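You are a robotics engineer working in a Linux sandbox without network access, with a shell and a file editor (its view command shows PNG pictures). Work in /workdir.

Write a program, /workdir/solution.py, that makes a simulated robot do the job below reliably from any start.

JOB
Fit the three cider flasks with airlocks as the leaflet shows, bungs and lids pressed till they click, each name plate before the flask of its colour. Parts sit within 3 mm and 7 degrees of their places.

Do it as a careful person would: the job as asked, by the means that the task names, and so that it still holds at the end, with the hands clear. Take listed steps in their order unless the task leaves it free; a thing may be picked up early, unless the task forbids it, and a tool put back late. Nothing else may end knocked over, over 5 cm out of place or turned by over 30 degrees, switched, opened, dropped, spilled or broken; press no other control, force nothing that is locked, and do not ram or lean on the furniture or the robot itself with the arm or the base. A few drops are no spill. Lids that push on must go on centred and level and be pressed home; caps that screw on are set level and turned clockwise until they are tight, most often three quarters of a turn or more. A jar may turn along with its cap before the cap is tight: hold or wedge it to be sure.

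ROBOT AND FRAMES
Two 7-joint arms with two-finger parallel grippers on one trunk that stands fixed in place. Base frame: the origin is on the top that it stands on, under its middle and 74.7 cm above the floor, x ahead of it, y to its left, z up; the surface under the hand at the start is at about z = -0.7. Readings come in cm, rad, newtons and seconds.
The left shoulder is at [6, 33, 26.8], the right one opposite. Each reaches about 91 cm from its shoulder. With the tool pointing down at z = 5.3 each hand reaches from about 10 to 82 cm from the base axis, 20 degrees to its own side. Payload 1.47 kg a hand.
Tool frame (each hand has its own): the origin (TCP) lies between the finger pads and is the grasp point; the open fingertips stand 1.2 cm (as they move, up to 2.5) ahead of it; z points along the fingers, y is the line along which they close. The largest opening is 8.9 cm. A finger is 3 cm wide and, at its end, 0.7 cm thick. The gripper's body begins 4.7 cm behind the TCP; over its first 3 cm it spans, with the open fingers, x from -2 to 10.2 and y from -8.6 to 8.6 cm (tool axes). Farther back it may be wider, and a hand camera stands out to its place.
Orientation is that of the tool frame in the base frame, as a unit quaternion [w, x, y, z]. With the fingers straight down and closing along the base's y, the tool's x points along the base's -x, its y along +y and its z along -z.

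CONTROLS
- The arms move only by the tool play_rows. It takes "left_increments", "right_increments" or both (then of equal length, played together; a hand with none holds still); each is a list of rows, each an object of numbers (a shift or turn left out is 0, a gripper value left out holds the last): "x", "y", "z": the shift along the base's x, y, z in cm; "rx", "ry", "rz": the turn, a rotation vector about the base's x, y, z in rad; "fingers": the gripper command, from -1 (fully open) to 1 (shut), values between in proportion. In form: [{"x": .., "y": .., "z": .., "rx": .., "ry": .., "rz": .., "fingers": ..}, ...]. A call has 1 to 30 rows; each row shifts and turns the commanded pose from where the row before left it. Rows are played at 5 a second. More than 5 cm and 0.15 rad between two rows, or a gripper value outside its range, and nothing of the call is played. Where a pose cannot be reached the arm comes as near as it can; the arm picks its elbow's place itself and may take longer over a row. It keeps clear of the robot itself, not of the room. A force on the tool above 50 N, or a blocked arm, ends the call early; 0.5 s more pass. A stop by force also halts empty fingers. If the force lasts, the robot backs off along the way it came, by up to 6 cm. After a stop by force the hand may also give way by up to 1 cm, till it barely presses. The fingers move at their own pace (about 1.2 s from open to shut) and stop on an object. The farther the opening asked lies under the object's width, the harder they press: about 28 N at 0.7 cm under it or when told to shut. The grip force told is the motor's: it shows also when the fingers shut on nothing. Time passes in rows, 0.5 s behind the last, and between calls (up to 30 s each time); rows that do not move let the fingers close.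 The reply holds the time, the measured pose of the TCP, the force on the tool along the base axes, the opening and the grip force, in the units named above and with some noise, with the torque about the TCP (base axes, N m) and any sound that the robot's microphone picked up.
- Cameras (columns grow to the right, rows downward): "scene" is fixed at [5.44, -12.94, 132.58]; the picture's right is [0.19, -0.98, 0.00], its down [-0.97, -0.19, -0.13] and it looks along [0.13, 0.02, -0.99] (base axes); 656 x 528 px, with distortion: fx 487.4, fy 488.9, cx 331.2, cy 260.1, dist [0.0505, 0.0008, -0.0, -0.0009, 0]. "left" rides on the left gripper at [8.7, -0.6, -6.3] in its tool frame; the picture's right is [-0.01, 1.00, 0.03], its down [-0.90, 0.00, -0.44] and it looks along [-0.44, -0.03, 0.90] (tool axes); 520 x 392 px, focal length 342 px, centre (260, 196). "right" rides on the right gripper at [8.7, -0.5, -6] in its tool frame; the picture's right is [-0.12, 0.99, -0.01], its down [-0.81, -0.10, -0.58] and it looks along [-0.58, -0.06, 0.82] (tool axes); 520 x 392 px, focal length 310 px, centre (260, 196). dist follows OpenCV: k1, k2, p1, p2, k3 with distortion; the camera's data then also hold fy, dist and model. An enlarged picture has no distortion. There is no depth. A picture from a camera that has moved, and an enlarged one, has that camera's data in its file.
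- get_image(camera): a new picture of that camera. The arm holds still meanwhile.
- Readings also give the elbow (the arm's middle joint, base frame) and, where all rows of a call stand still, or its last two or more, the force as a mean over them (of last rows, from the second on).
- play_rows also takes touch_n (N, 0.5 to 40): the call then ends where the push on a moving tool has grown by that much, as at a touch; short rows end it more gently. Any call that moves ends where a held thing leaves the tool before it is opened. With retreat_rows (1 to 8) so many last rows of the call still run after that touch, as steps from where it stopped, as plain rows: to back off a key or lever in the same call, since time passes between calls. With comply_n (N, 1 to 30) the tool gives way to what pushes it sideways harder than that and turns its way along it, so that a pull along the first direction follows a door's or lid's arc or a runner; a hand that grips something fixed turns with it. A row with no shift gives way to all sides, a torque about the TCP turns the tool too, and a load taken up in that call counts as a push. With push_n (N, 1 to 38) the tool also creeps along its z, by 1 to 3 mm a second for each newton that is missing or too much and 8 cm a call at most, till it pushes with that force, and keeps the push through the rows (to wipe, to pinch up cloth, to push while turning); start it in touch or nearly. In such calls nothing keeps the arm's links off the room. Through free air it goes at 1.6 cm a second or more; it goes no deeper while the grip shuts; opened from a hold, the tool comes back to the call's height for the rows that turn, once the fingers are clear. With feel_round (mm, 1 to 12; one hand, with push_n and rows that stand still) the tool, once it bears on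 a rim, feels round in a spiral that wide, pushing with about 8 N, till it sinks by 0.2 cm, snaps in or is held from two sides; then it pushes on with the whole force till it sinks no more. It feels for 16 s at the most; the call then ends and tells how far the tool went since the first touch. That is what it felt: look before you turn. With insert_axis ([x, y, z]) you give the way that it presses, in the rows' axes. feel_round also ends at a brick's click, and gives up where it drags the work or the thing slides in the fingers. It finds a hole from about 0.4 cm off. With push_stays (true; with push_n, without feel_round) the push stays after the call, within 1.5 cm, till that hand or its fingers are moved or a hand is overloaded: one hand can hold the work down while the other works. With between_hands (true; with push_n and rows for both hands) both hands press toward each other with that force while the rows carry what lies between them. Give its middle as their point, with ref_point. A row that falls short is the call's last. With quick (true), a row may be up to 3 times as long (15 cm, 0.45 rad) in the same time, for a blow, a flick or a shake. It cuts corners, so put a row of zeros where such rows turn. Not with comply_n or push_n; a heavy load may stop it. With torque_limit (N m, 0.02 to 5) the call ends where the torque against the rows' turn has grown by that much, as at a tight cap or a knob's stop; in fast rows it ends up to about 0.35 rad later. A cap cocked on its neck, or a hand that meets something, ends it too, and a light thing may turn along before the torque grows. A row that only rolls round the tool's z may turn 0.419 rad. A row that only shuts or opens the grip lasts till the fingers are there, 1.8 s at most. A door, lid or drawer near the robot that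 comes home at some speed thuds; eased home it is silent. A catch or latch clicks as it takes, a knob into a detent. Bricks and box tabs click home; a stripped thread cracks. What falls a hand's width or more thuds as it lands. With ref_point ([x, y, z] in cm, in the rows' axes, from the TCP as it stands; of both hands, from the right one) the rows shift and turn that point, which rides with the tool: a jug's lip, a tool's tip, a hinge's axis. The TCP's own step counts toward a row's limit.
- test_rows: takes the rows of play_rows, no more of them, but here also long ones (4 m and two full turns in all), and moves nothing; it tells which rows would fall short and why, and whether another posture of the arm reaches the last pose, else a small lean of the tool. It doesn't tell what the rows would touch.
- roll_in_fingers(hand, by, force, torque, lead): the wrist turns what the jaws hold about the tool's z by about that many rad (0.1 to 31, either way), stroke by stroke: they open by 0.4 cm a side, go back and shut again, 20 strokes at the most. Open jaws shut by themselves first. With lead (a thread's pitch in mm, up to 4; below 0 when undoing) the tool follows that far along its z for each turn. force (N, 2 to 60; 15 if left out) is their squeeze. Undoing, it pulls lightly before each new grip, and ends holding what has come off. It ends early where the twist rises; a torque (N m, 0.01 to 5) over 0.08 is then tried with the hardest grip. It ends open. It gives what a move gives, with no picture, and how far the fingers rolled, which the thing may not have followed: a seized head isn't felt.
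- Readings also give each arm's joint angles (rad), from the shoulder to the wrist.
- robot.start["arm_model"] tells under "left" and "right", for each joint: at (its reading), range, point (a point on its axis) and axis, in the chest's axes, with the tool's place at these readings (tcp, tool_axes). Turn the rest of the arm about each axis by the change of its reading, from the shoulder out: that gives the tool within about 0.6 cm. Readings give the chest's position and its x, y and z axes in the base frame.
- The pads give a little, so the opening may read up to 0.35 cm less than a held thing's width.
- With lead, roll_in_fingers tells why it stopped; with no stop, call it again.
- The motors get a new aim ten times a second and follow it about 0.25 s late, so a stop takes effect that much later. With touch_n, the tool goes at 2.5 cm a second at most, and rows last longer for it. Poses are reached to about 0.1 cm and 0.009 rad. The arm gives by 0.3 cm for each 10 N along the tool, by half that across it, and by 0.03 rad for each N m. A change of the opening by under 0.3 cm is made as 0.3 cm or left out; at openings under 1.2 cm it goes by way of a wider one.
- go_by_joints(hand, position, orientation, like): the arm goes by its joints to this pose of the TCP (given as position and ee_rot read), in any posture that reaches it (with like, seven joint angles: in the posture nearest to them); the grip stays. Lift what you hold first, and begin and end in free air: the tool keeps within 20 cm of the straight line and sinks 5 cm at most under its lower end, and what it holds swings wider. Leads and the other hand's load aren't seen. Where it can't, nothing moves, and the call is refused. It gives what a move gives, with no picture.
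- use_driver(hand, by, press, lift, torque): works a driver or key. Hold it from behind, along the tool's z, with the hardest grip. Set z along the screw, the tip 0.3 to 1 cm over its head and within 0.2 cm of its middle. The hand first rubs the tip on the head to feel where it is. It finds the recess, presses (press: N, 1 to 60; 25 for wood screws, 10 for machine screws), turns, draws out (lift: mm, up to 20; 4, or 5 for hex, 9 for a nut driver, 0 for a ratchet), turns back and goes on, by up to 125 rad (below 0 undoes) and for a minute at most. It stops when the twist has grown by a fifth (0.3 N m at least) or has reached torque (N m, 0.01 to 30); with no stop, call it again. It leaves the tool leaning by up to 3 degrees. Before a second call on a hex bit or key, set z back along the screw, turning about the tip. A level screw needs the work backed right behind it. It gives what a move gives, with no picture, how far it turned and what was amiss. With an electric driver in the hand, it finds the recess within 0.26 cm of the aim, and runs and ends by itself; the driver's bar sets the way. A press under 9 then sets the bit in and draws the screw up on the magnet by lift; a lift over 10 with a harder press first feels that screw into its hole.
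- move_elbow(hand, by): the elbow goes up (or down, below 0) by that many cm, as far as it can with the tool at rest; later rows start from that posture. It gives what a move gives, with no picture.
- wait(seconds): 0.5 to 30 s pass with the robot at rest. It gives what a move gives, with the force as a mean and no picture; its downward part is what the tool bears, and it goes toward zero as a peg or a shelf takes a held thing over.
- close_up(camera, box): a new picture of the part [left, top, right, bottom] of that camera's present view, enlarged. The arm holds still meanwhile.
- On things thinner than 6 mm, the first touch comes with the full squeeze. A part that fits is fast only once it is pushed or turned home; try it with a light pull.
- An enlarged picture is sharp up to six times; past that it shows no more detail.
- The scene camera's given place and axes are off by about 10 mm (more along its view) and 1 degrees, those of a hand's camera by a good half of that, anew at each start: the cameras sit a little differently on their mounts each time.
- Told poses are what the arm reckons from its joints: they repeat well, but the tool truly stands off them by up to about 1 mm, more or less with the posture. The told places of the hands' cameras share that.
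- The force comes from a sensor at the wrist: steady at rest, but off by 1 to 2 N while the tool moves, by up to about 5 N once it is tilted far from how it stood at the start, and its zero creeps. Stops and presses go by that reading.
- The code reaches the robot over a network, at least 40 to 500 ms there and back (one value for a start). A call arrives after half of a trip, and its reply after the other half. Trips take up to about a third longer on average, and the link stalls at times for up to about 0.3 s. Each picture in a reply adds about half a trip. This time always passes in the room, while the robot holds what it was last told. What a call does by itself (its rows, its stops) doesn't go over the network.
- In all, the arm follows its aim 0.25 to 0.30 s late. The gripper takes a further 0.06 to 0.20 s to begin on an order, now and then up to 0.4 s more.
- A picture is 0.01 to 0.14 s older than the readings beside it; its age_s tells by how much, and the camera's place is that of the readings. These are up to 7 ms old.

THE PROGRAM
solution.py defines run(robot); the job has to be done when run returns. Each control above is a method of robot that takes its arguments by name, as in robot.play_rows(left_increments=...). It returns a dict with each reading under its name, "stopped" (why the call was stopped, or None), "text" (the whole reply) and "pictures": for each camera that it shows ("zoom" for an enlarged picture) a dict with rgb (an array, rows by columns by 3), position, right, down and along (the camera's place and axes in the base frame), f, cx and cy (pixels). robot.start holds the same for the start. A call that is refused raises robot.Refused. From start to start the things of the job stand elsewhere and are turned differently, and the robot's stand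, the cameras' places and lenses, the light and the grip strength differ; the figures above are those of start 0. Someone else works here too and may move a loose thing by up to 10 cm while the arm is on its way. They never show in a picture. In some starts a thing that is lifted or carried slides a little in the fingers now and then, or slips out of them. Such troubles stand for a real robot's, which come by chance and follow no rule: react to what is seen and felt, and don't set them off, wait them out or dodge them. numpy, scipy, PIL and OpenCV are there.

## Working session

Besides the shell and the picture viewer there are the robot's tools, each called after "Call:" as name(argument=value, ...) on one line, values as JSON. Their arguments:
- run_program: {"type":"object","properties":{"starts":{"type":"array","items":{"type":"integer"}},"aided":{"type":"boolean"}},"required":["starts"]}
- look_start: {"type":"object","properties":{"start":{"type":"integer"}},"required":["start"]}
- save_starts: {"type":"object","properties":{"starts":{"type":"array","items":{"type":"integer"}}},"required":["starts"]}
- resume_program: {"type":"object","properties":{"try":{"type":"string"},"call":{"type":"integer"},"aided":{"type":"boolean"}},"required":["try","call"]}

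Start 0 reads:
t: 0.0
left_position: [46.13, 47.19, 39.77]
left_ee_rot: [0.0, 0.0, 1.0, 0.0]
left_force: [0.0, 0.0, 0.0]
left_wrist_torque: [0.0, 0.0, 0.0]
left_gripper_width: 8.88
left_gripper_force: 0.0
left_joint angles: [-0.871, -0.173, 0.468, 1.717, 0.077, 1.578, 2.733]
left_elbow: [7.5, 31.09, 56.49]
right_position: [46.18, -2.66, 37.31]
right_ee_rot: [0.0, 0.003, 1.0, -0.001]
right_force: [0.0, 0.0, 0.0]
right_wrist_torque: [0.0, 0.0, 0.0]
right_gripper_width: 8.88
right_gripper_force: 0.0
right_joint angles: [0.414, 0.108, 0.253, 1.499, -0.03, 1.539, -2.468]
right_elbow: [13.0, -28.51, 55.4]
chest position: [0.02, 0.02, 26.82]
chest axes: [[1.0, 0.0, 0.0], [0.0, 1.0, 0.0], [0.0, 0.0, 1.0]]
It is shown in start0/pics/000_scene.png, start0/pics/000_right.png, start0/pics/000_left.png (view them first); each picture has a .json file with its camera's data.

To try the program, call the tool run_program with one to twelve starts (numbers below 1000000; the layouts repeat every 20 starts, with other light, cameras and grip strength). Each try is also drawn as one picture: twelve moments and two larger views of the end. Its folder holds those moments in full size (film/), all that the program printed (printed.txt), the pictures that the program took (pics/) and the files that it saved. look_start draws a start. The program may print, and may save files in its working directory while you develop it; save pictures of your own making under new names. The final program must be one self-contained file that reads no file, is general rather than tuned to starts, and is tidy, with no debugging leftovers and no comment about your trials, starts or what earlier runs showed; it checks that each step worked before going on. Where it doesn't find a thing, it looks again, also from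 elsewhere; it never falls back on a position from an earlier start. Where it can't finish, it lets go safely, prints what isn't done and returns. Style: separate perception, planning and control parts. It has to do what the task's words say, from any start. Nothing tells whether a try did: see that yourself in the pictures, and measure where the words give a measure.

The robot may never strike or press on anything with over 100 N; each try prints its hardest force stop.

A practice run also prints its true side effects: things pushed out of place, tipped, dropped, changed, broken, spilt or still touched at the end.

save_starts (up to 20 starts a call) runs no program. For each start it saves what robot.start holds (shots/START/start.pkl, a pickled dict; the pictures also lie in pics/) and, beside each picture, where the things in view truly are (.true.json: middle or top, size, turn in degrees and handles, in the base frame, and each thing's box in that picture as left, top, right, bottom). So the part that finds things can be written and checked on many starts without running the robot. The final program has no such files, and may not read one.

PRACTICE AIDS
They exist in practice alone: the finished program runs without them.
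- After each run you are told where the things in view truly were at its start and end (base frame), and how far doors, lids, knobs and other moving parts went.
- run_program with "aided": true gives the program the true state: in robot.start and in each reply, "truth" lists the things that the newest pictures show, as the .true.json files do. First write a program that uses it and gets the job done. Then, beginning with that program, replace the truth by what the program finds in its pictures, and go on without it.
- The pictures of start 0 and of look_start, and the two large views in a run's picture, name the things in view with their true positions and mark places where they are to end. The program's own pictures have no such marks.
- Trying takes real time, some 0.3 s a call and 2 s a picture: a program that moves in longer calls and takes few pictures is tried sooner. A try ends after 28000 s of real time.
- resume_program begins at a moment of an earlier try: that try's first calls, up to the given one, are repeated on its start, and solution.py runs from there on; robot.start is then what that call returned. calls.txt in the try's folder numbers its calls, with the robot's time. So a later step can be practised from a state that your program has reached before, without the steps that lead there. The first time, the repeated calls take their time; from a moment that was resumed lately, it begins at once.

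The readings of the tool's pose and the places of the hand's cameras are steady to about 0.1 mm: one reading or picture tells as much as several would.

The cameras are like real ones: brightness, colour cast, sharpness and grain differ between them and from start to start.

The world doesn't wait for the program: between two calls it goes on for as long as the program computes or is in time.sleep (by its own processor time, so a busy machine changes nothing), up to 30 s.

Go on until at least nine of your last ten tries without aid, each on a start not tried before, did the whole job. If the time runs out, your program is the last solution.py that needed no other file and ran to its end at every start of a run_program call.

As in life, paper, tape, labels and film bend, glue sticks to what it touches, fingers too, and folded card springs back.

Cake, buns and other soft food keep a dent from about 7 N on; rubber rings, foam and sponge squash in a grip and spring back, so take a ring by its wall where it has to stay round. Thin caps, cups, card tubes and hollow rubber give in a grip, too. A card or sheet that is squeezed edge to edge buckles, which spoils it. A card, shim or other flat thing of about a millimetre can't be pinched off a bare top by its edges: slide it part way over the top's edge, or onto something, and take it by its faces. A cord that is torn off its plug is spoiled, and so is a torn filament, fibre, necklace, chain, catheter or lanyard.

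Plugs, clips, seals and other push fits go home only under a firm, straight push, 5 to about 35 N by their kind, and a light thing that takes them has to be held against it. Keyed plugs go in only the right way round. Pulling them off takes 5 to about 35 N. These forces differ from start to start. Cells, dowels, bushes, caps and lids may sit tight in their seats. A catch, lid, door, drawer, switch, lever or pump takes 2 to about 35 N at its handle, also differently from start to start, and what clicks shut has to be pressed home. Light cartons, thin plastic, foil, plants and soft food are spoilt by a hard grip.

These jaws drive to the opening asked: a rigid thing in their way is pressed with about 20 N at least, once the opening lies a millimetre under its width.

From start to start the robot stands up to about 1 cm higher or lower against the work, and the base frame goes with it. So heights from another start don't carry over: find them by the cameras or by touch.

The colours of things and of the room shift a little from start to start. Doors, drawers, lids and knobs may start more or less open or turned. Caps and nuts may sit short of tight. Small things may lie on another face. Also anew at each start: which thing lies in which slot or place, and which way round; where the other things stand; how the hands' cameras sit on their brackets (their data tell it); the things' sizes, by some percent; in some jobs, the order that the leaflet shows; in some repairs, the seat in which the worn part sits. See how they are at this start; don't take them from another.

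```bash
cd /workdir; ls -laR . | head -50; cat start0/pics/*.json; nproc; python3 -c "import cv2, scipy, numpy; print(cv2.__version__, scipy.__version__, numpy.__version__)"; python3 --version
```

```text
.:
total 16
drwxr-xr-x  4 agent agent 4096 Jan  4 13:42 .
drwxr-xr-x 22 root  root  4096 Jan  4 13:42 ..
drwxr-xr-x  2 agent agent 4096 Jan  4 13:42 pics
drwxr-xr-x  3 agent agent 4096 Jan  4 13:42 start0

./pics:
total 8
drwxr-xr-x 2 agent agent 4096 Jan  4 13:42 .
drwxr-xr-x 4 agent agent 4096 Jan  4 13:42 ..

./start0:
total 12
drwxr-xr-x 3 agent agent 4096 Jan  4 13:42 .
drwxr-xr-x 4 agent agent 4096 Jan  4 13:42 ..
drwxr-xr-x 2 agent agent 4096 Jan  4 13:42 pics

./start0/pics:
total 1044
drwxr-xr-x 2 agent agent   4096 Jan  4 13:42 .
drwxr-xr-x 3 agent agent   4096 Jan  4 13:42 ..
-rw-r--r-- 1 agent agent    195 Jan  1  1970 000_left.json
-rw-r--r-- 1 agent agent 300701 Jan  1  1970 000_left.png
-rw-r--r-- 1 agent agent    195 Jan  1  1970 000_right.json
-rw-r--r-- 1 agent agent 283894 Jan  1  1970 000_right.png
-rw-r--r-- 1 agent agent    271 Jan  1  1970 000_scene.json
-rw-r--r-- 1 agent agent 458701 Jan  1  1970 000_scene.png
{"position": [37.48, 46.55, 46.07], "right": [0.011, 0.9996, -0.0255], "down": [0.8978, 0.0014, 0.4403], "along": [0.4402, -0.0277, -0.8975], "f": 342.2, "cx": 260.0, "cy": 196.0, "age_s": 0.047}{"position": [37.55, -3.13, 43.31], "right": [0.1235, 0.9924, 0.0052], "down": [0.8089, -0.1036, 0.5788], "along": [0.5749, -0.0672, -0.8154], "f": 310.3, "cx": 260.0, "cy": 196.0, "age_s": 0.03}{"position": [5.44, -12.94, 132.58], "right": [0.1896, -0.9819, 0.0], "down": [-0.9738, -0.188, -0.1279], "along": [0.1256, 0.0243, -0.9918], "f": 487.4, "cx": 331.2, "cy": 260.1, "fy": 488.9, "dist": [0.0505, 0.0008, -0.0, -0.0009, 0], "model": "radial",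 "age_s": 0.074}2
4.12.0 1.16.1 2.3.5
Python 3.13.15
```

View /workdir/start0/pics/000_scene.png

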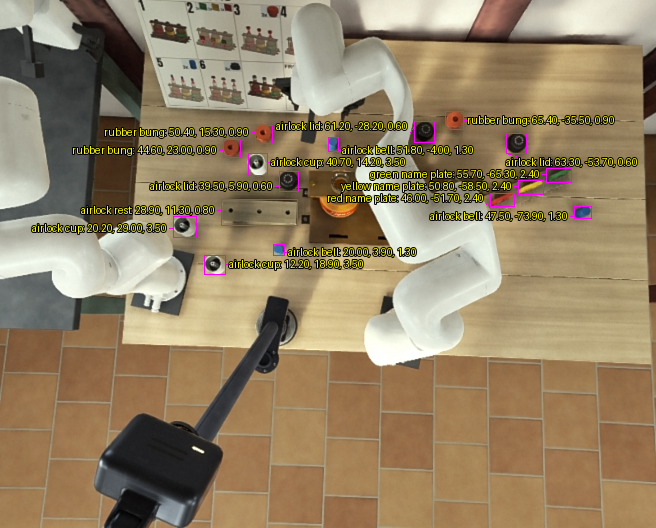

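View /workdir/start0/pics/000_right.png

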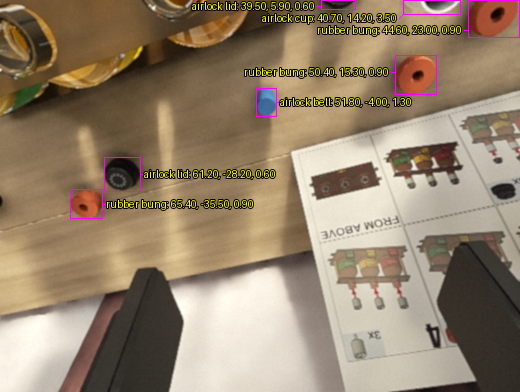

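View /workdir/start0/pics/000_left.png

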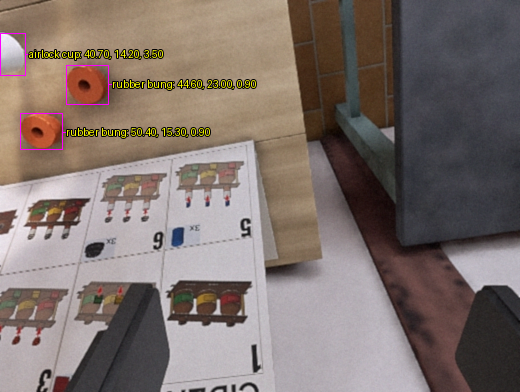

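Call:
save_starts(starts=[0,1,2,3,4,5,6,7,8,9,10,11,12,13,14,15,16,17,18,19])

```text
shots/0: start.pkl, pics/000_scene.true.json, pics/000_right.true.json, pics/000_left.true.json
shots/1: start.pkl, pics/000_scene.true.json, pics/000_right.true.json, pics/000_left.true.json
shots/2: start.pkl, pics/000_scene.true.json, pics/000_right.true.json, pics/000_left.true.json
shots/3: start.pkl, pics/000_scene.true.json, pics/000_right.true.json, pics/000_left.true.json
shots/4: start.pkl, pics/000_scene.true.json, pics/000_right.true.json, pics/000_left.true.json
shots/5: start.pkl, pics/000_scene.true.json, pics/000_right.true.json, pics/000_left.true.json
shots/6: start.pkl, pics/000_scene.true.json, pics/000_right.true.json, pics/000_left.true.json
shots/7: start.pkl, pics/000_scene.true.json, pics/000_right.true.json, pics/000_left.true.json
shots/8: start.pkl, pics/000_scene.true.json, pics/000_right.true.json, pics/000_left.true.json
shots/9: start.pkl, pics/000_scene.true.json, pics/000_right.true.json, pics/000_left.true.json
shots/10: start.pkl, pics/000_scene.true.json, pics/000_right.true.json, pics/000_left.true.json
shots/11: start.pkl, pics/000_scene.true.json, pics/000_right.true.json, pics/000_left.true.json
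shots/12: start.pkl, pics/000_scene.true.json, pics/000_right.true.json, pics/000_left.true.json
shots/13: start.pkl, pics/000_scene.true.json, pics/000_right.true.json, pics/000_left.true.json
shots/14: start.pkl, 
shots/15: start.pkl, pics/000_scene.true.json, pics/000_right.true.json, pics/000_left.true.json
shots/16: start.pkl, pics/000_scene.true.json, pics/000_right.true.json, pics/000_left.true.json
shots/17: start.pkl, pics/000_scene.true.json, pics/000_right.true.json, pics/000_left.true.json
shots/18: start.pkl, pics/000_scene.true.json, pics/000_right.true.json, pics/000_left.true.json
shots/19: start.pkl, pics/000_scene.true.json, pics/000_right.true.json, pics/000_left.true.json
```

Call:
look_start(start=1)

```text
t: 0.0
left_position: [34.91, 36.43, 36.24]
left_ee_rot: [0.0, 0.0, 1.0, 0.0]
left_force: [0.0, 0.0, 0.0]
left_wrist_torque: [0.0, 0.0, 0.0]
left_gripper_width: 8.89
left_gripper_force: 0.1
left_joint angles: [-0.887, -0.745, 0.482, 2.192, 0.319, 1.632, 2.641]
left_elbow: [-2.49, 18.71, 51.48]
right_position: [38.38, 7.66, 31.39]
right_ee_rot: [0.0, -0.001, 1.0, 0.0]
right_force: [0.0, 0.0, 0.0]
right_wrist_torque: [0.0, 0.0, 0.0]
right_gripper_width: 8.89
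right_gripper_force: 0.1
right_joint angles: [0.817, 0.14, 0.089, 1.625, -0.012, 1.377, -2.236]
right_elbow: [11.98, -25.91, 55.11]
chest position: [-0.01, -0.01, 26.82]
chest axes: [[1.0, 0.0004, 0.0], [-0.0004, 1.0, 0.0], [0.0, 0.0, 1.0]]
pictures: runs/002_start1/pics/000_scene.png, runs/002_start1/pics/000_right.png, runs/002_start1/pics/000_left.png
```

```bash
cd /workdir; ls -la shots/0 shots/0/pics shots/14 shots/14/*; cat shots/0/pics/000_scene.true.json; echo; python3 -c "
import pickle
d=pickle.load(open('shots/0/start.pkl','rb'))
for k,v in d.items():
    if k=='pictures':
        for c,p in v.items(): print(c,{a:(b if a!='rgb' else b.shape) for a,b in p.items()})
    else: print(k,repr(v))
d=pickle.load(open('shots/14/start.pkl','rb'))
print(d.keys()); print(d.get('text'))
"
```

```text
-rw-r--r-- 1 agent agent 2266988 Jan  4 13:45 shots/14/start.pkl

shots/0:
total 2228
drwxr-xr-x  3 agent agent    4096 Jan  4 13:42 .
drwxr-xr-x 22 agent agent    4096 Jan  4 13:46 ..
drwxr-xr-x  2 agent agent    4096 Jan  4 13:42 pics
-rw-r--r--  1 agent agent 2266911 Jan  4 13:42 start.pkl

shots/0/pics:
total 1064
drwxr-xr-x 2 agent agent   4096 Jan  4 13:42 .
drwxr-xr-x 3 agent agent   4096 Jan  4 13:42 ..
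-rw-r--r-- 1 agent agent    195 Jan  1  1970 000_left.json
-rw-r--r-- 1 agent agent 314624 Jan  1  1970 000_left.png
-rw-r--r-- 1 agent agent   2219 Jan  1  1970 000_left.true.json
-rw-r--r-- 1 agent agent    195 Jan  1  1970 000_right.json
-rw-r--r-- 1 agent agent 281893 Jan  1  1970 000_right.png
-rw-r--r-- 1 agent agent   2330 Jan  1  1970 000_right.true.json
-rw-r--r-- 1 agent agent    271 Jan  1  1970 000_scene.json
-rw-r--r-- 1 agent agent 455988 Jan  1  1970 000_scene.png
-rw-r--r-- 1 agent agent   2605 Jan  1  1970 000_scene.true.json

shots/14:
total 2228
drwxr-xr-x  3 agent agent    4096 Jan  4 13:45 .
drwxr-xr-x 22 agent agent    4096 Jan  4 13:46 ..
drwxr-xr-x  2 agent agent    4096 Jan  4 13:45 pics
-rw-r--r--  1 agent agent 2266988 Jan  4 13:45 start.pkl

shots/14/pics:
total 1028
drwxr-xr-x 2 agent agent   4096 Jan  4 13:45 .
drwxr-xr-x 3 agent agent   4096 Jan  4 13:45 ..
-rw-r--r-- 1 agent agent    195 Jan  1  1970 000_left.json
-rw-r--r-- 1 agent agent 281268 Jan  1  1970 000_left.png
-rw-r--r-- 1 agent agent    196 Jan  1  1970 000_right.json
-rw-r--r-- 1 agent agent 269474 Jan  1  1970 000_right.png
-rw-r--r-- 1 agent agent    276 Jan  1  1970 000_scene.json
-rw-r--r-- 1 agent agent 476504 Jan  1  1970 000_scene.png
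{"time_s": 0.0, "things": [{"name": "airlock cup", "centre": [12.2, 18.9, 3.5], "size": [4.5, 4.5, 8.3], "yaw": -90.0, "tilt": 0, "foot_top_z": [-0.7, 7.7], "box": [204, 255, 225, 274]}, {"name": "airlock bell", "centre": [51.8, -4.0, 1.3], "size": [2.7, 2.7, 3.8], "yaw": 164.0, "tilt": 0, "foot_top_z": [-0.7, 3.2], "box": [328, 137, 338, 151]}, {"name": "red name plate", "centre": [46.0, -51.7, 2.4], "size": [5.1, 0.9, 4.9], "yaw": 125.0, "tilt": 0, "foot_top_z": [0.0, 4.9], "box": [490, 193, 514, 206]}, {"name": "airlock cup", "centre": [20.2, 29.0, 3.5], "size": [4.5, 4.5, 8.3], "yaw": -64.0, "tilt": 0, "foot_top_z": [-0.7, 7.7], "box": [173, 216, 196, 237]}, {"name": "airlock bell", "centre": [20.0, 3.9, 1.3], "size": [2.7, 2.7, 3.8], "yaw": 67.0, "tilt": 0, "foot_top_z": [-0.7, 3.2], "box": [273, 244, 284, 255]}, {"name": "yellow name plate", "centre": [50.8, -58.5, 2.4], "size": [5.1, 0.9, 4.9], "yaw": 124.0, "tilt": 0, "foot_top_z": [0.0, 4.9], "box": [518, 180, 543, 194]}, {"name": "airlock cup", "centre": [40.7, 14.2, 3.5], "size": [4.5, 4.5, 8.3], "yaw": -90.0, "tilt": 0, "foot_top_z": [-0.7, 7.7], "box": [248, 153, 267, 175]}, {"name": "airlock bell", "centre": [47.5, -73.9, 1.3], "size": [2.7, 2.7, 3.8], "yaw": -82.0, "tilt": 0, "foot_top_z": [-0.7, 3.2], "box": [574, 206, 591, 218]}, {"name": "green name plate", "centre": [55.7, -65.3, 2.4], "size": [5.1, 0.9, 4.9], "yaw": 125.0, "tilt": 0, "foot_top_z": [0.0, 4.9], "box": [546, 168, 571, 182]}, {"name": "rubber bung", "centre": [44.6, 23.0, 0.9], "size": [4.5, 4.3, 3.2], "yaw": 4.0, "tilt": 0, "foot_top_z": [-0.7, 2.5], "box": [223, 139, 240, 157]}, {"name": "airlock lid", "centre": [61.2, -28.2, 0.6], "size": [5.3, 5.3, 2.6], "yaw": 39.0, "tilt": 0, "foot_top_z": [-0.7, 2.0], "box": [414, 121, 434, 142]},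 {"name": "rubber bung", "centre": [50.4, 15.3, 0.9], "size": [4.5, 4.3, 3.2], "yaw": -137.0, "tilt": 0, "foot_top_z": [-0.7, 2.5], "box": [255, 125, 272, 143]}, {"name": "airlock lid", "centre": [39.5, 5.9, 0.6], "size": [5.3, 5.3, 2.6], "yaw": 137.0, "tilt": 0, "foot_top_z": [-0.7, 2.0], "box": [279, 171, 298, 191]}, {"name": "rubber bung", "centre": [65.4, -35.5, 0.9], "size": [4.5, 4.3, 3.2], "yaw": 60.0, "tilt": 0, "foot_top_z": [-0.7, 2.5], "box": [445, 111, 463, 129]}, {"name": "airlock lid", "centre": [63.3, -53.7, 0.6], "size": [5.3, 5.3, 2.6], "yaw": -141.0, "tilt": 0, "foot_top_z": [-0.7, 2.0], "box": [506, 133, 526, 153]}, {"name": "airlock rest", "centre": [28.9, 11.3, 0.8], "size": [20.1, 6.0, 3.0], "yaw": -80.0, "tilt": 0, "foot_top_z": [-0.7, 2.3], "box": [221, 199, 297, 225]}]}
stopped None
text 't: 0.0\nleft_position: [46.13, 47.19, 39.77]\nleft_ee_rot: [0.0, 0.0, 1.0, 0.0]\nleft_force: [0.0, 0.0, 0.0]\nleft_wrist_torque: [0.0, 0.0, 0.0]\nleft_gripper_width: 8.88\nleft_gripper_force: 0.0\nleft_joint angles: [-0.871, -0.173, 0.468, 1.717, 0.077, 1.578, 2.733]\nleft_elbow: [7.5, 31.09, 56.49]\nright_position: [46.18, -2.66, 37.31]\nright_ee_rot: [0.0, 0.003, 1.0, -0.001]\nright_force: [0.0, 0.0, 0.0]\nright_wrist_torque: [0.0, 0.0, 0.0]\nright_gripper_width: 8.88\nright_gripper_force: 0.0\nright_joint angles: [0.414, 0.108, 0.253, 1.499, -0.03, 1.539, -2.468]\nright_elbow: [13.0, -28.51, 55.4]\nchest position: [0.02, 0.02, 26.82]\nchest axes: [[1.0, 0.0, 0.0], [0.0, 1.0, 0.0], [0.0, 0.0, 1.0]]'
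t 0.0
left_position [46.13, 47.19, 39.77]
left_ee_rot [0.0, 0.0, 1.0, 0.0]
left_force [0.0, 0.0, 0.0]
left_wrist_torque [0.0, 0.0, 0.0]
left_gripper_width 8.88
left_gripper_force 0.0
left_joint angles [-0.871, -0.173, 0.468, 1.717, 0.077, 1.578, 2.733]
left_elbow [7.5, 31.09, 56.49]
right_position [46.18, -2.66, 37.31]
right_ee_rot [0.0, 0.003, 1.0, -0.001]
right_force [0.0, 0.0, 0.0]
right_wrist_torque [0.0, 0.0, 0.0]
right_gripper_width 8.88
right_gripper_force 0.0
right_joint angles [0.414, 0.108, 0.253, 1.499, -0.03, 1.539, -2.468]
right_elbow [13.0, -28.51, 55.4]
chest position [0.02, 0.02, 26.82]
chest axes [[1.0, 0.0, 0.0], [0.0, 1.0, 0.0], [0.0, 0.0, 1.0]]
scene {'position': array([  5.44, -12.94, 132.58]), 'right': array([ 0.1896, -0.9819,  0.    ]), 'down': array([-0.9738, -0.188 , -0.1279]), 'along': array([ 0.1256,  0.0243, -0.9918]), 'f': 487.4, 'cx': 331.2, 'cy': 260.1, 'fy': 488.9, 'dist': array([ 0.0505,  0.0008, -0.    , -0.0009,  0.    ]), 'model': 'radial', 'age_s': 0.074, 'rgb': (528, 656, 3)}
right {'position': array([37.55, -3.13, 43.31]), 'right': array([0.1235, 0.9924, 0.0052]), 'down': array([ 0.8089, -0.1036,  0.5788]), 'along': array([ 0.5749, -0.0672, -0.8154]), 'f': 310.3, 'cx': 260.0, 'cy': 196.0, 'age_s': 0.03, 'rgb': (392, 520, 3)}
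left {'position': array([37.48, 46.55, 46.07]), 'right': array([ 0.011 ,  0.9996, -0.0255]), 'down': array([0.8978, 0.0014, 0.4403]), 'along': array([ 0.4402, -0.0277, -0.8975]), 'f': 342.2, 'cx': 260.0, 'cy': 196.0, 'age_s': 0.047, 'rgb': (392, 520, 3)}
arm_model {'left': {'at': [-0.87074, -0.17314, 0.4681, 1.7181, 0.07714, 1.5783, 2.73371], 'range': [[-3.05433, 3.05433], [-2.02458, 2.05949], [-3.05433, 3.05433], [-0.05236, 3.15905], [-3.05433, 3.05433], [-1.65806, 3.10669], [-3.05433, 3.05433]], 'point': [[6.0, 33.0, 0.0], [6.0, 33.0, 0.0], [2.75, 29.14, 28.87], [7.53, 31.15, 29.67], [39.16, 44.16, 37.65], [39.16, 44.16, 37.65], [46.13, 47.18, 27.95]], 'axis': [[0.0, 0.0, -1.0], [-0.7648, 0.6443, 0.0], [0.1109, 0.1317, -0.9851], [-0.3962, 0.9149, 0.0777], [-0.9178, -0.3969, -0.0074], [-0.3969, 0.9179, 0.0006], [0.0003, -0.0005, 1.0]], 'slides': [False, False, False, False, False, False, False], 'tcp': [46.12, 47.19, 12.97], 'tool_axes': [[-1.0, -0.0002, 0.0003], [-0.0002, 1.0, 0.0005], [-0.0003, 0.0005, -1.0]]}, 'right': {'at': [0.41434, 0.10804, 0.25342, 1.49906, -0.02897, 1.53973, -2.46842], 'range': [[-3.05433, 3.05433], [-2.02458, 2.05949], [-3.05433, 3.05433], [-0.05236, 3.15905], [-3.05433, 3.05433], [-1.65806, 3.10669], [-3.05433, 3.05433]], 'point': [[6.0, -33.0, 0.0], [6.0, -33.0, 0.0], [8.89, -31.73, 29.13], [12.99, -28.49, 28.58], [40.21, -7.31, 35.21], [40.21, -7.31, 35.21], [46.17, -2.63, 25.49]], 'axis': [[0.0, 0.0, 1.0], [-0.4026, 0.9154, 0.0], [0.0987, 0.0434, 0.9942], [-0.6179, 0.7858, 0.027], [0.7851, 0.6185, -0.0328], [-0.6189, 0.7855, -0.0019], [-0.0001, -0.0025, -1.0]], 'slides': [False, False, False, False, False, False, False], 'tcp': [46.17, -2.67, 10.51], 'tool_axes': [[-1.0, 0.0058, 0.0001], [0.0058, 1.0, -0.0025], [-0.0001, -0.0025, -1.0]]}}
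dict_keys(['stopped', 'text', 't', 'left_position', 'left_ee_rot', 'left_force', 'left_wrist_torque', 'left_gripper_width', 'left_gripper_force', 'left_joint angles', 'left_elbow', 'right_position', 'right_ee_rot', 'right_force', 'right_wrist_torque', 'right_gripper_width', 'right_gripper_force', 'right_joint angles', 'right_elbow', 'chest position', 'chest axes', 'head pan, tilt', 'pictures', 'arm_model'])
t: 0.0
left_position: [38.52, 6.94, 42.18]
left_ee_rot: [0.0, 0.0, 1.0, 0.0]
left_force: [0.0, 0.0, 0.0]
left_wrist_torque: [0.0, 0.0, 0.0]
left_gripper_width: 8.88
left_gripper_force: 0.1
left_joint angles: [0.597, -0.161, 0.07, 1.656, 0.01, 1.646, -2.477]
left_elbow: [6.21, 32.4, 56.6]
right_position: [32.45, -21.87, 40.33]
right_ee_rot: [0.0, -0.001, 1.0, 0.0]
right_force: [0.0, 0.0, 0.0]
right_wrist_torque: [0.0, 0.0, 0.0]
right_gripper_width: 8.88
right_gripper_force: 0.0
right_joint angles: [1.176, -0.714, -0.454, 2.059, -0.295, 1.737, -2.37]
right_elbow: [2.09, -48.28, 52.0]
chest position: [-0.01, -0.01, 26.79]
chest axes: [[1.0, 0.0004, 0.0], [-0.0004, 1.0, 0.0], [0.0, 0.0, 1.0]]
head pan, tilt: [-0.258, 1.037]
```

View /workdir/runs/002_start1/pics/000_scene.png

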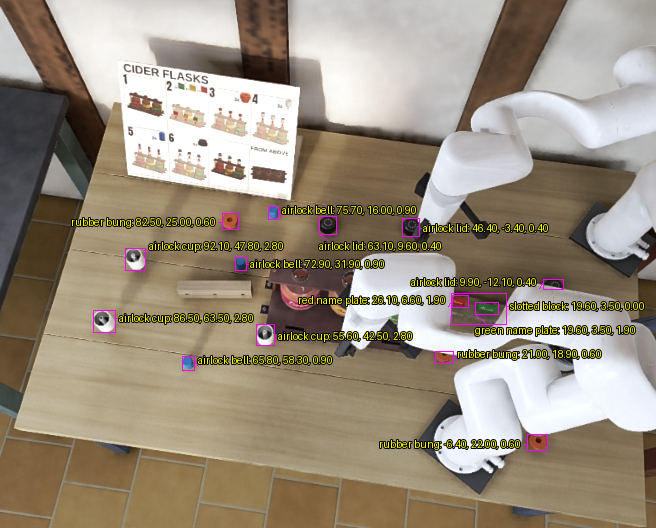

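```bash
cd /workdir; mkdir -p dev tmp; cat > dev/mont.py <<'E'
import sys, cv2, numpy as np
def mont(ims, cols, labels=None):
    h=max(i.shape[0] for i in ims); w=max(i.shape[1] for i in ims)
    rows=(len(ims)+cols-1)//cols
    out=np.zeros((rows*h,cols*w,3),np.uint8)
    for k,i in enumerate(ims):
        r,c=divmod(k,cols)
        if i.ndim==2: i=np.dstack([i]*3)
        out[r*h:r*h+i.shape[0],c*w:c*w+i.shape[1]]=i
        if labels: 
            cv2.putText(out,str(labels[k]),(c*w+4,r*h+h-8),0,0.55,(0,0,0),3)
            cv2.putText(out,str(labels[k]),(c*w+4,r*h+h-8),0,0.55,(0,255,255),1)
    return out
if __name__=='__main__':
    o=sys.argv[1]; cols=int(sys.argv[2]); fs=sys.argv[3:]
    cv2.imwrite(o,mont([cv2.imread(f) for f in fs],cols,[f[-32:] for f in fs]))
E
for k in 0 1 2 3; do python3 dev/mont.py tmp/m$k.jpg 3 $(for i in 2 3 4 5 6 7; do n=$((k*6+i)); [ $n -lt 20 ] && echo shots/$n/pics/000_scene.png; done); done 2>&1 | tail -1
python3 -c "
import pickle,json,numpy as np
np.set_printoptions(precision=2,suppress=True)
for s in range(20):
    d=pickle.load(open(f'shots/{s}/start.pkl','rb'))
    p=d['pictures']; sc=p['scene']
    print(s,list(p),sc['position'],sc['along'],sc['f'],sc['rgb'].shape[:2],sc.get('model'),sc.get('dist'),'head' if 'head pan, tilt' in d else '',d['arm_model']['left']['point'][0],d['arm_model']['right']['point'][0],d['chest position'])
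    for h in ['left','right']:
        c=p[h]; print('    ',h,d[h+'_position'],c['position']-d[h+'_position'],c['along'],c['f'],c['rgb'].shape[:2],c.get('dist'), d['arm_model'][h]['axis'][0])
"
```

```text
ValueError: max() iterable argument is empty
0 ['scene', 'right', 'left'] [  5.44 -12.94 132.58] [ 0.13  0.02 -0.99] 487.4 (528, 656) radial [ 0.05  0.   -0.   -0.    0.  ]  [6.0, 33.0, 0.0] [6.0, -33.0, 0.0] [0.02, 0.02, 26.82]
     left [46.13, 47.19, 39.77] [-8.65 -0.64  6.3 ] [ 0.44 -0.03 -0.9 ] 342.2 (392, 520) None [0.0, 0.0, -1.0]
     right [46.18, -2.66, 37.31] [-8.63 -0.47  6.  ] [ 0.57 -0.07 -0.82] 310.3 (392, 520) None [0.0, 0.0, 1.0]
1 ['scene', 'right', 'left'] [ 20.9   72.08 155.47] [ 0.22 -0.27 -0.94] 685.4 (528, 656) radial [ 0.07 -0.02 -0.    0.    0.  ]  [6.0, 33.0, 0.0] [6.0, -33.0, 0.0] [-0.01, -0.01, 26.82]
     left [34.91, 36.43, 36.24] [-8.99 -0.55  6.07] [ 0.51  0.03 -0.86] 321.6 (392, 520) None [0.0, 0.0, -1.0]
     right [38.38, 7.66, 31.39] [-8.58  0.41  5.94] [ 0.5  -0.03 -0.87] 327.5 (392, 520) None [0.0, 0.0, 1.0]
2 ['scene', 'right', 'left'] [ -0.84 -32.14 121.79] [ 0.29  0.09 -0.95] 544.9 (528, 656) radial [ 0.02 -0.    0.   -0.    0.  ]  [6.0, 33.0, 0.0] [6.0, -33.0, 0.0] [0.02, 0.0, 26.8]
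     left [38.79, -5.26, 30.37] [-9.37 -0.29  6.03] [ 0.55  0.04 -0.84] 307.0 (392, 520) None [0.0, 0.0, -1.0]
     right [8.12, -72.88, 34.51] [-8.39 -0.53  6.13] [ 0.58  0.04 -0.81] 310.4 (392, 520) None [0.0, 0.0, 1.0]
3 ['scene', 'right', 'left'] [-10.14  -3.52  77.34] [ 0.37 -0.23 -0.9 ] 341.5 (528, 656) radial [ 0.05 -0.01 -0.    0.    0.  ] head [6.0, 33.0, 0.0] [6.0, -33.0, 0.0] [0.0, -0.0, 26.8]
     left [39.12, -1.79, 36.98] [-9.17  0.26  6.1 ] [ 0.49 -0.02 -0.87] 334.5 (392, 520) None [0.0, 0.0, -1.0]
     right [27.73, -27.63, 43.31] [-8.57 -0.64  6.05] [ 0.44 -0.05 -0.9 ] 330.3 (392, 520) None [0.0, 0.0, 1.0]
4 ['scene', 'right', 'left'] [  5.91 -22.01 131.05] [ 0.23  0.   -0.97] 581.8 (528, 656) radial [ 0.02 -0.01  0.   -0.    0.  ]  [6.0, 33.0, 0.0] [6.0, -33.0, 0.0] [0.01, 0.01, 26.81]
     left [36.1, 15.12, 32.98] [-8.83  0.33  6.29] [ 0.51 -0.04 -0.86] 318.1 (392, 520) None [0.0, 0.0, -1.0]
     right [34.17, -19.1, 37.8] [-8.65 -0.61  5.61] [ 0.44 -0.04 -0.9 ] 323.3 (392, 520) None [0.0, 0.0, 1.0]
5 ['scene', 'right', 'left'] [-37.17 -77.5  111.43] [ 0.36  0.41 -0.84] 485.9 (528, 656) radial [ 0.03 -0.   -0.    0.    0.  ]  [6.0, 33.0, 0.0] [6.0, -33.0, 0.0] [-0.01, -0.02, 26.8]
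     left [31.75, 4.43, 40.73] [-9.4   0.21  6.01] [ 0.51  0.   -0.86] 317.1 (392, 520) None [0.0, 0.0, -1.0]
     right [36.61, -33.76, 38.87] [-9.25  0.17  5.97] [ 0.46 -0.   -0.89] 313.1 (392, 520) None [0.0, 0.0, 1.0]
6 ['scene', 'right', 'left'] [-25.57  96.24 151.87] [ 0.37 -0.55 -0.74] 718.8 (528, 656) radial [ 0.01  0.01 -0.    0.    0.  ]  [6.0, 33.0, 0.0] [6.0, -33.0, 0.0] [0.01, -0.02, 26.8]
     left [39.09, 2.42, 41.9] [-8.96  0.39  5.98] [ 0.46 -0.03 -0.89] 382.9 (392, 520) None [0.0, 0.0, -1.0]
     right [25.03, -68.25, 41.85] [-9.11  0.06  6.1 ] [ 0.44 -0.01 -0.9 ] 346.2 (392, 520) None [0.0, 0.0, 1.0]
7 ['scene', 'right', 'left'] [  1.31 -92.26  77.73] [ 0.43  0.62 -0.65] 691.7 (528, 656) radial [ 0.  0. -0. -0.  0.]  [6.0, 33.0, 0.0] [6.0, -33.0, 0.0] [-0.01, 0.01, 26.79]
     left [36.6, 13.93, 38.22] [-8.43 -0.37  5.75] [ 0.57 -0.03 -0.82] 325.5 (392, 520) None [0.0, 0.0, -1.0]
     right [36.06, -15.24, 39.72] [-8.68  0.26  6.13] [ 0.53  0.03 -0.85] 347.5 (392, 520) None [0.0, 0.0, 1.0]
8 ['scene', 'right', 'left'] [  9.11 -18.41 124.38] [ 0.23  0.23 -0.95] 579.5 (528, 656) radial [ 0.08 -0.02 -0.   -0.    0.  ]  [6.0, 33.0, 0.0] [6.0, -33.0, 0.0] [0.01, -0.01, 26.82]
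     left [38.01, 26.35, 34.57] [-8.78  0.16  6.15] [ 0.53 -0.07 -0.84] 355.9 (392, 520) None [0.0, 0.0, -1.0]
     right [38.9, -4.57, 42.25] [-8.62  0.18  5.78] [ 0.49  0.06 -0.87] 373.4 (392, 520) None [0.0, 0.0, 1.0]
9 ['scene', 'right', 'left'] [-34.59  18.64  87.89] [ 0.63 -0.17 -0.76] 519.9 (528, 656) radial [ 0.05 -0.01  0.    0.    0.  ]  [6.0, 33.0, 0.0] [6.0, -33.0, 0.0] [-0.0, -0.0, 26.79]
     left [38.77, 25.29, 34.94] [-9.02  0.7   5.84] [ 0.58  0.06 -0.81] 359.4 (392, 520) None [0.0, 0.0, -1.0]
     right [31.85, -3.14, 38.5] [-8.75  0.48  5.98] [ 0.46 -0.07 -0.89] 334.8 (392, 520) None [0.0, 0.0, 1.0]
10 ['scene', 'right', 'left'] [ 41.31  26.95 119.36] [ 0.08 -0.24 -0.97] 531.6 (528, 656) radial [ 0.04 -0.   -0.    0.    0.  ]  [6.0, 33.0, 0.0] [6.0, -33.0, 0.0] [-0.01, 0.01, 26.81]
     left [37.95, 9.63, 34.51] [-9.2   0.62  6.13] [ 0.48  0.06 -0.88] 363.4 (392, 520) None [0.0, 0.0, -1.0]
     right [38.37, -25.89, 35.31] [-8.84 -0.2   6.16] [ 0.46 -0.07 -0.89] 365.2 (392, 520) None [0.0, 0.0, 1.0]
11 ['scene', 'right', 'left'] [ 75.49  20.47 124.31] [-0.17 -0.21 -0.96] 597.7 (528, 656) radial [ 0.02 -0.    0.   -0.    0.  ]  [6.0, 33.0, 0.0] [6.0, -33.0, 0.0] [-0.01, -0.0, 26.8]
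     left [37.72, 10.25, 40.4] [-8.97  0.28  6.25] [ 0.48 -0.03 -0.88] 312.2 (392, 520) None [0.0, 0.0, -1.0]
     right [37.3, -27.43, 36.13] [-8.9   0.24  5.89] [ 0.57  0.07 -0.82] 345.7 (392, 520) None [0.0, 0.0, 1.0]
12 ['scene', 'right', 'left'] [-11.39 -16.1  152.9 ] [ 0.31 -0.01 -0.95] 733.3 (528, 656) radial [ 0.01  0.   -0.   -0.    0.  ]  [6.0, 33.0, 0.0] [6.0, -33.0, 0.0] [0.01, 0.01, 26.81]
     left [38.49, 6.94, 35.66] [-8.46 -0.14  5.71] [ 0.53  0.05 -0.85] 358.9 (392, 520) None [0.0, 0.0, -1.0]
     right [40.75, -41.48, 41.41] [-8.21  0.14  5.88] [ 0.55  0.05 -0.83] 333.3 (392, 520) None [0.0, 0.0, 1.0]
13 ['scene', 'right', 'left'] [  2.65 112.59  79.02] [ 0.35 -0.68 -0.64] 578.2 (528, 656) radial [ 0.03 -0.01  0.    0.    0.  ]  [6.0, 33.0, 0.0] [6.0, -33.0, 0.0] [-0.01, -0.02, 26.79]
     left [30.18, 41.37, 42.45] [-8.85 -0.29  5.74] [ 0.51 -0.04 -0.86] 311.6 (392, 520) None [0.0, 0.0, -1.0]
     right [46.28, 1.02, 34.28] [-9.15 -0.45  6.18] [ 0.55 -0.01 -0.83] 354.9 (392, 520) None [0.0, 0.0, 1.0]
14 ['scene', 'right', 'left'] [-8.76 -1.91 77.92] [ 0.49 -0.13 -0.86] 297.5 (528, 656) radial [ 0.06 -0.02 -0.   -0.    0.  ] head [6.0, 33.0, 0.0] [6.0, -33.0, 0.0] [-0.01, -0.01, 26.79]
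     left [38.52, 6.94, 42.18] [-8.94 -0.23  6.29] [ 0.47 -0.03 -0.88] 347.4 (392, 520) None [0.0, 0.0, -1.0]
     right [32.45, -21.87, 40.33] [-8.64 -0.63  5.75] [ 0.55  0.   -0.84] 311.3 (392, 520) None [0.0, 0.0, 1.0]
15 ['scene', 'right', 'left'] [   4.26 -113.13   84.15] [ 0.16  0.72 -0.68] 514.2 (528, 656) radial [ 0.02 -0.01 -0.    0.    0.  ]  [6.0, 33.0, 0.0] [6.0, -33.0, 0.0] [0.01, -0.01, 26.8]
     left [38.86, -4.56, 31.52] [-8.87  0.19  6.14] [ 0.57 -0.06 -0.82] 374.9 (392, 520) None [0.0, 0.0, -1.0]
     right [9.59, -72.93, 37.49] [-8.88 -0.36  6.25] [ 0.45 -0.   -0.9 ] 311.7 (392, 520) None [0.0, 0.0, 1.0]
16 ['scene', 'right', 'left'] [ -7.36 -30.75 124.31] [ 0.13  0.05 -0.99] 529.6 (528, 656) radial [ 0.07 -0.02  0.   -0.    0.  ]  [6.0, 33.0, 0.0] [6.0, -33.0, 0.0] [-0.0, -0.0, 26.81]
     left [38.34, -7.84, 37.45] [-8.81 -0.48  5.91] [ 0.55 -0.02 -0.84] 362.8 (392, 520) None [0.0, 0.0, -1.0]
     right [6.8, -73.04, 38.36] [-8.41  0.31  5.75] [ 0.53  0.06 -0.85] 328.1 (392, 520) None [0.0, 0.0, 1.0]
17 ['scene', 'right', 'left'] [-59.83 124.92  96.24] [ 0.5  -0.74 -0.44] 726.0 (528, 656) radial [ 0.01 -0.    0.    0.    0.  ]  [6.0, 33.0, 0.0] [6.0, -33.0, 0.0] [-0.0, -0.0, 26.8]
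     left [38.68, -6.15, 29.87] [-9.52 -0.47  6.13] [ 0.45 -0.06 -0.89] 337.3 (392, 520) None [0.0, 0.0, -1.0]
     right [6.83, -73.04, 35.0] [-9.38  0.09  6.26] [ 0.52 -0.04 -0.85] 341.7 (392, 520) None [0.0, 0.0, 1.0]
18 ['scene', 'right', 'left'] [  5.38 -24.12 124.25] [ 0.27  0.04 -0.96] 577.0 (528, 656) radial [ 0.06 -0.01 -0.   -0.    0.  ]  [6.0, 33.0, 0.0] [6.0, -33.0, 0.0] [-0.0, 0.0, 26.8]
     left [46.2, 2.93, 36.44] [-8.59 -0.12  6.11] [ 0.55 -0.04 -0.83] 350.7 (392, 520) None [0.0, 0.0, -1.0]
     right [27.6, -27.76, 42.71] [-8.69  0.52  5.83] [ 0.48 -0.06 -0.88] 364.9 (392, 520) None [0.0, 0.0, 1.0]
19 ['scene', 'right', 'left'] [34.12 75.   51.46] [ 0.03 -0.92 -0.4 ] 591.1 (528, 656) radial [ 0.03 -0.   -0.   -0.    0.  ]  [6.0, 33.0, 0.0] [6.0, -33.0, 0.0] [0.01, -0.02, 26.8]
     left [39.14, 0.49, 40.99] [-8.25 -0.16  5.66] [ 0.54 -0.02 -0.84] 384.1 (392, 520) None [0.0, 0.0, -1.0]
     right [9.85, -72.86, 35.92] [-8.62  0.29  6.23] [ 0.45  0.03 -0.89] 316.7 (392, 520) None [0.0, 0.0, 1.0]
```

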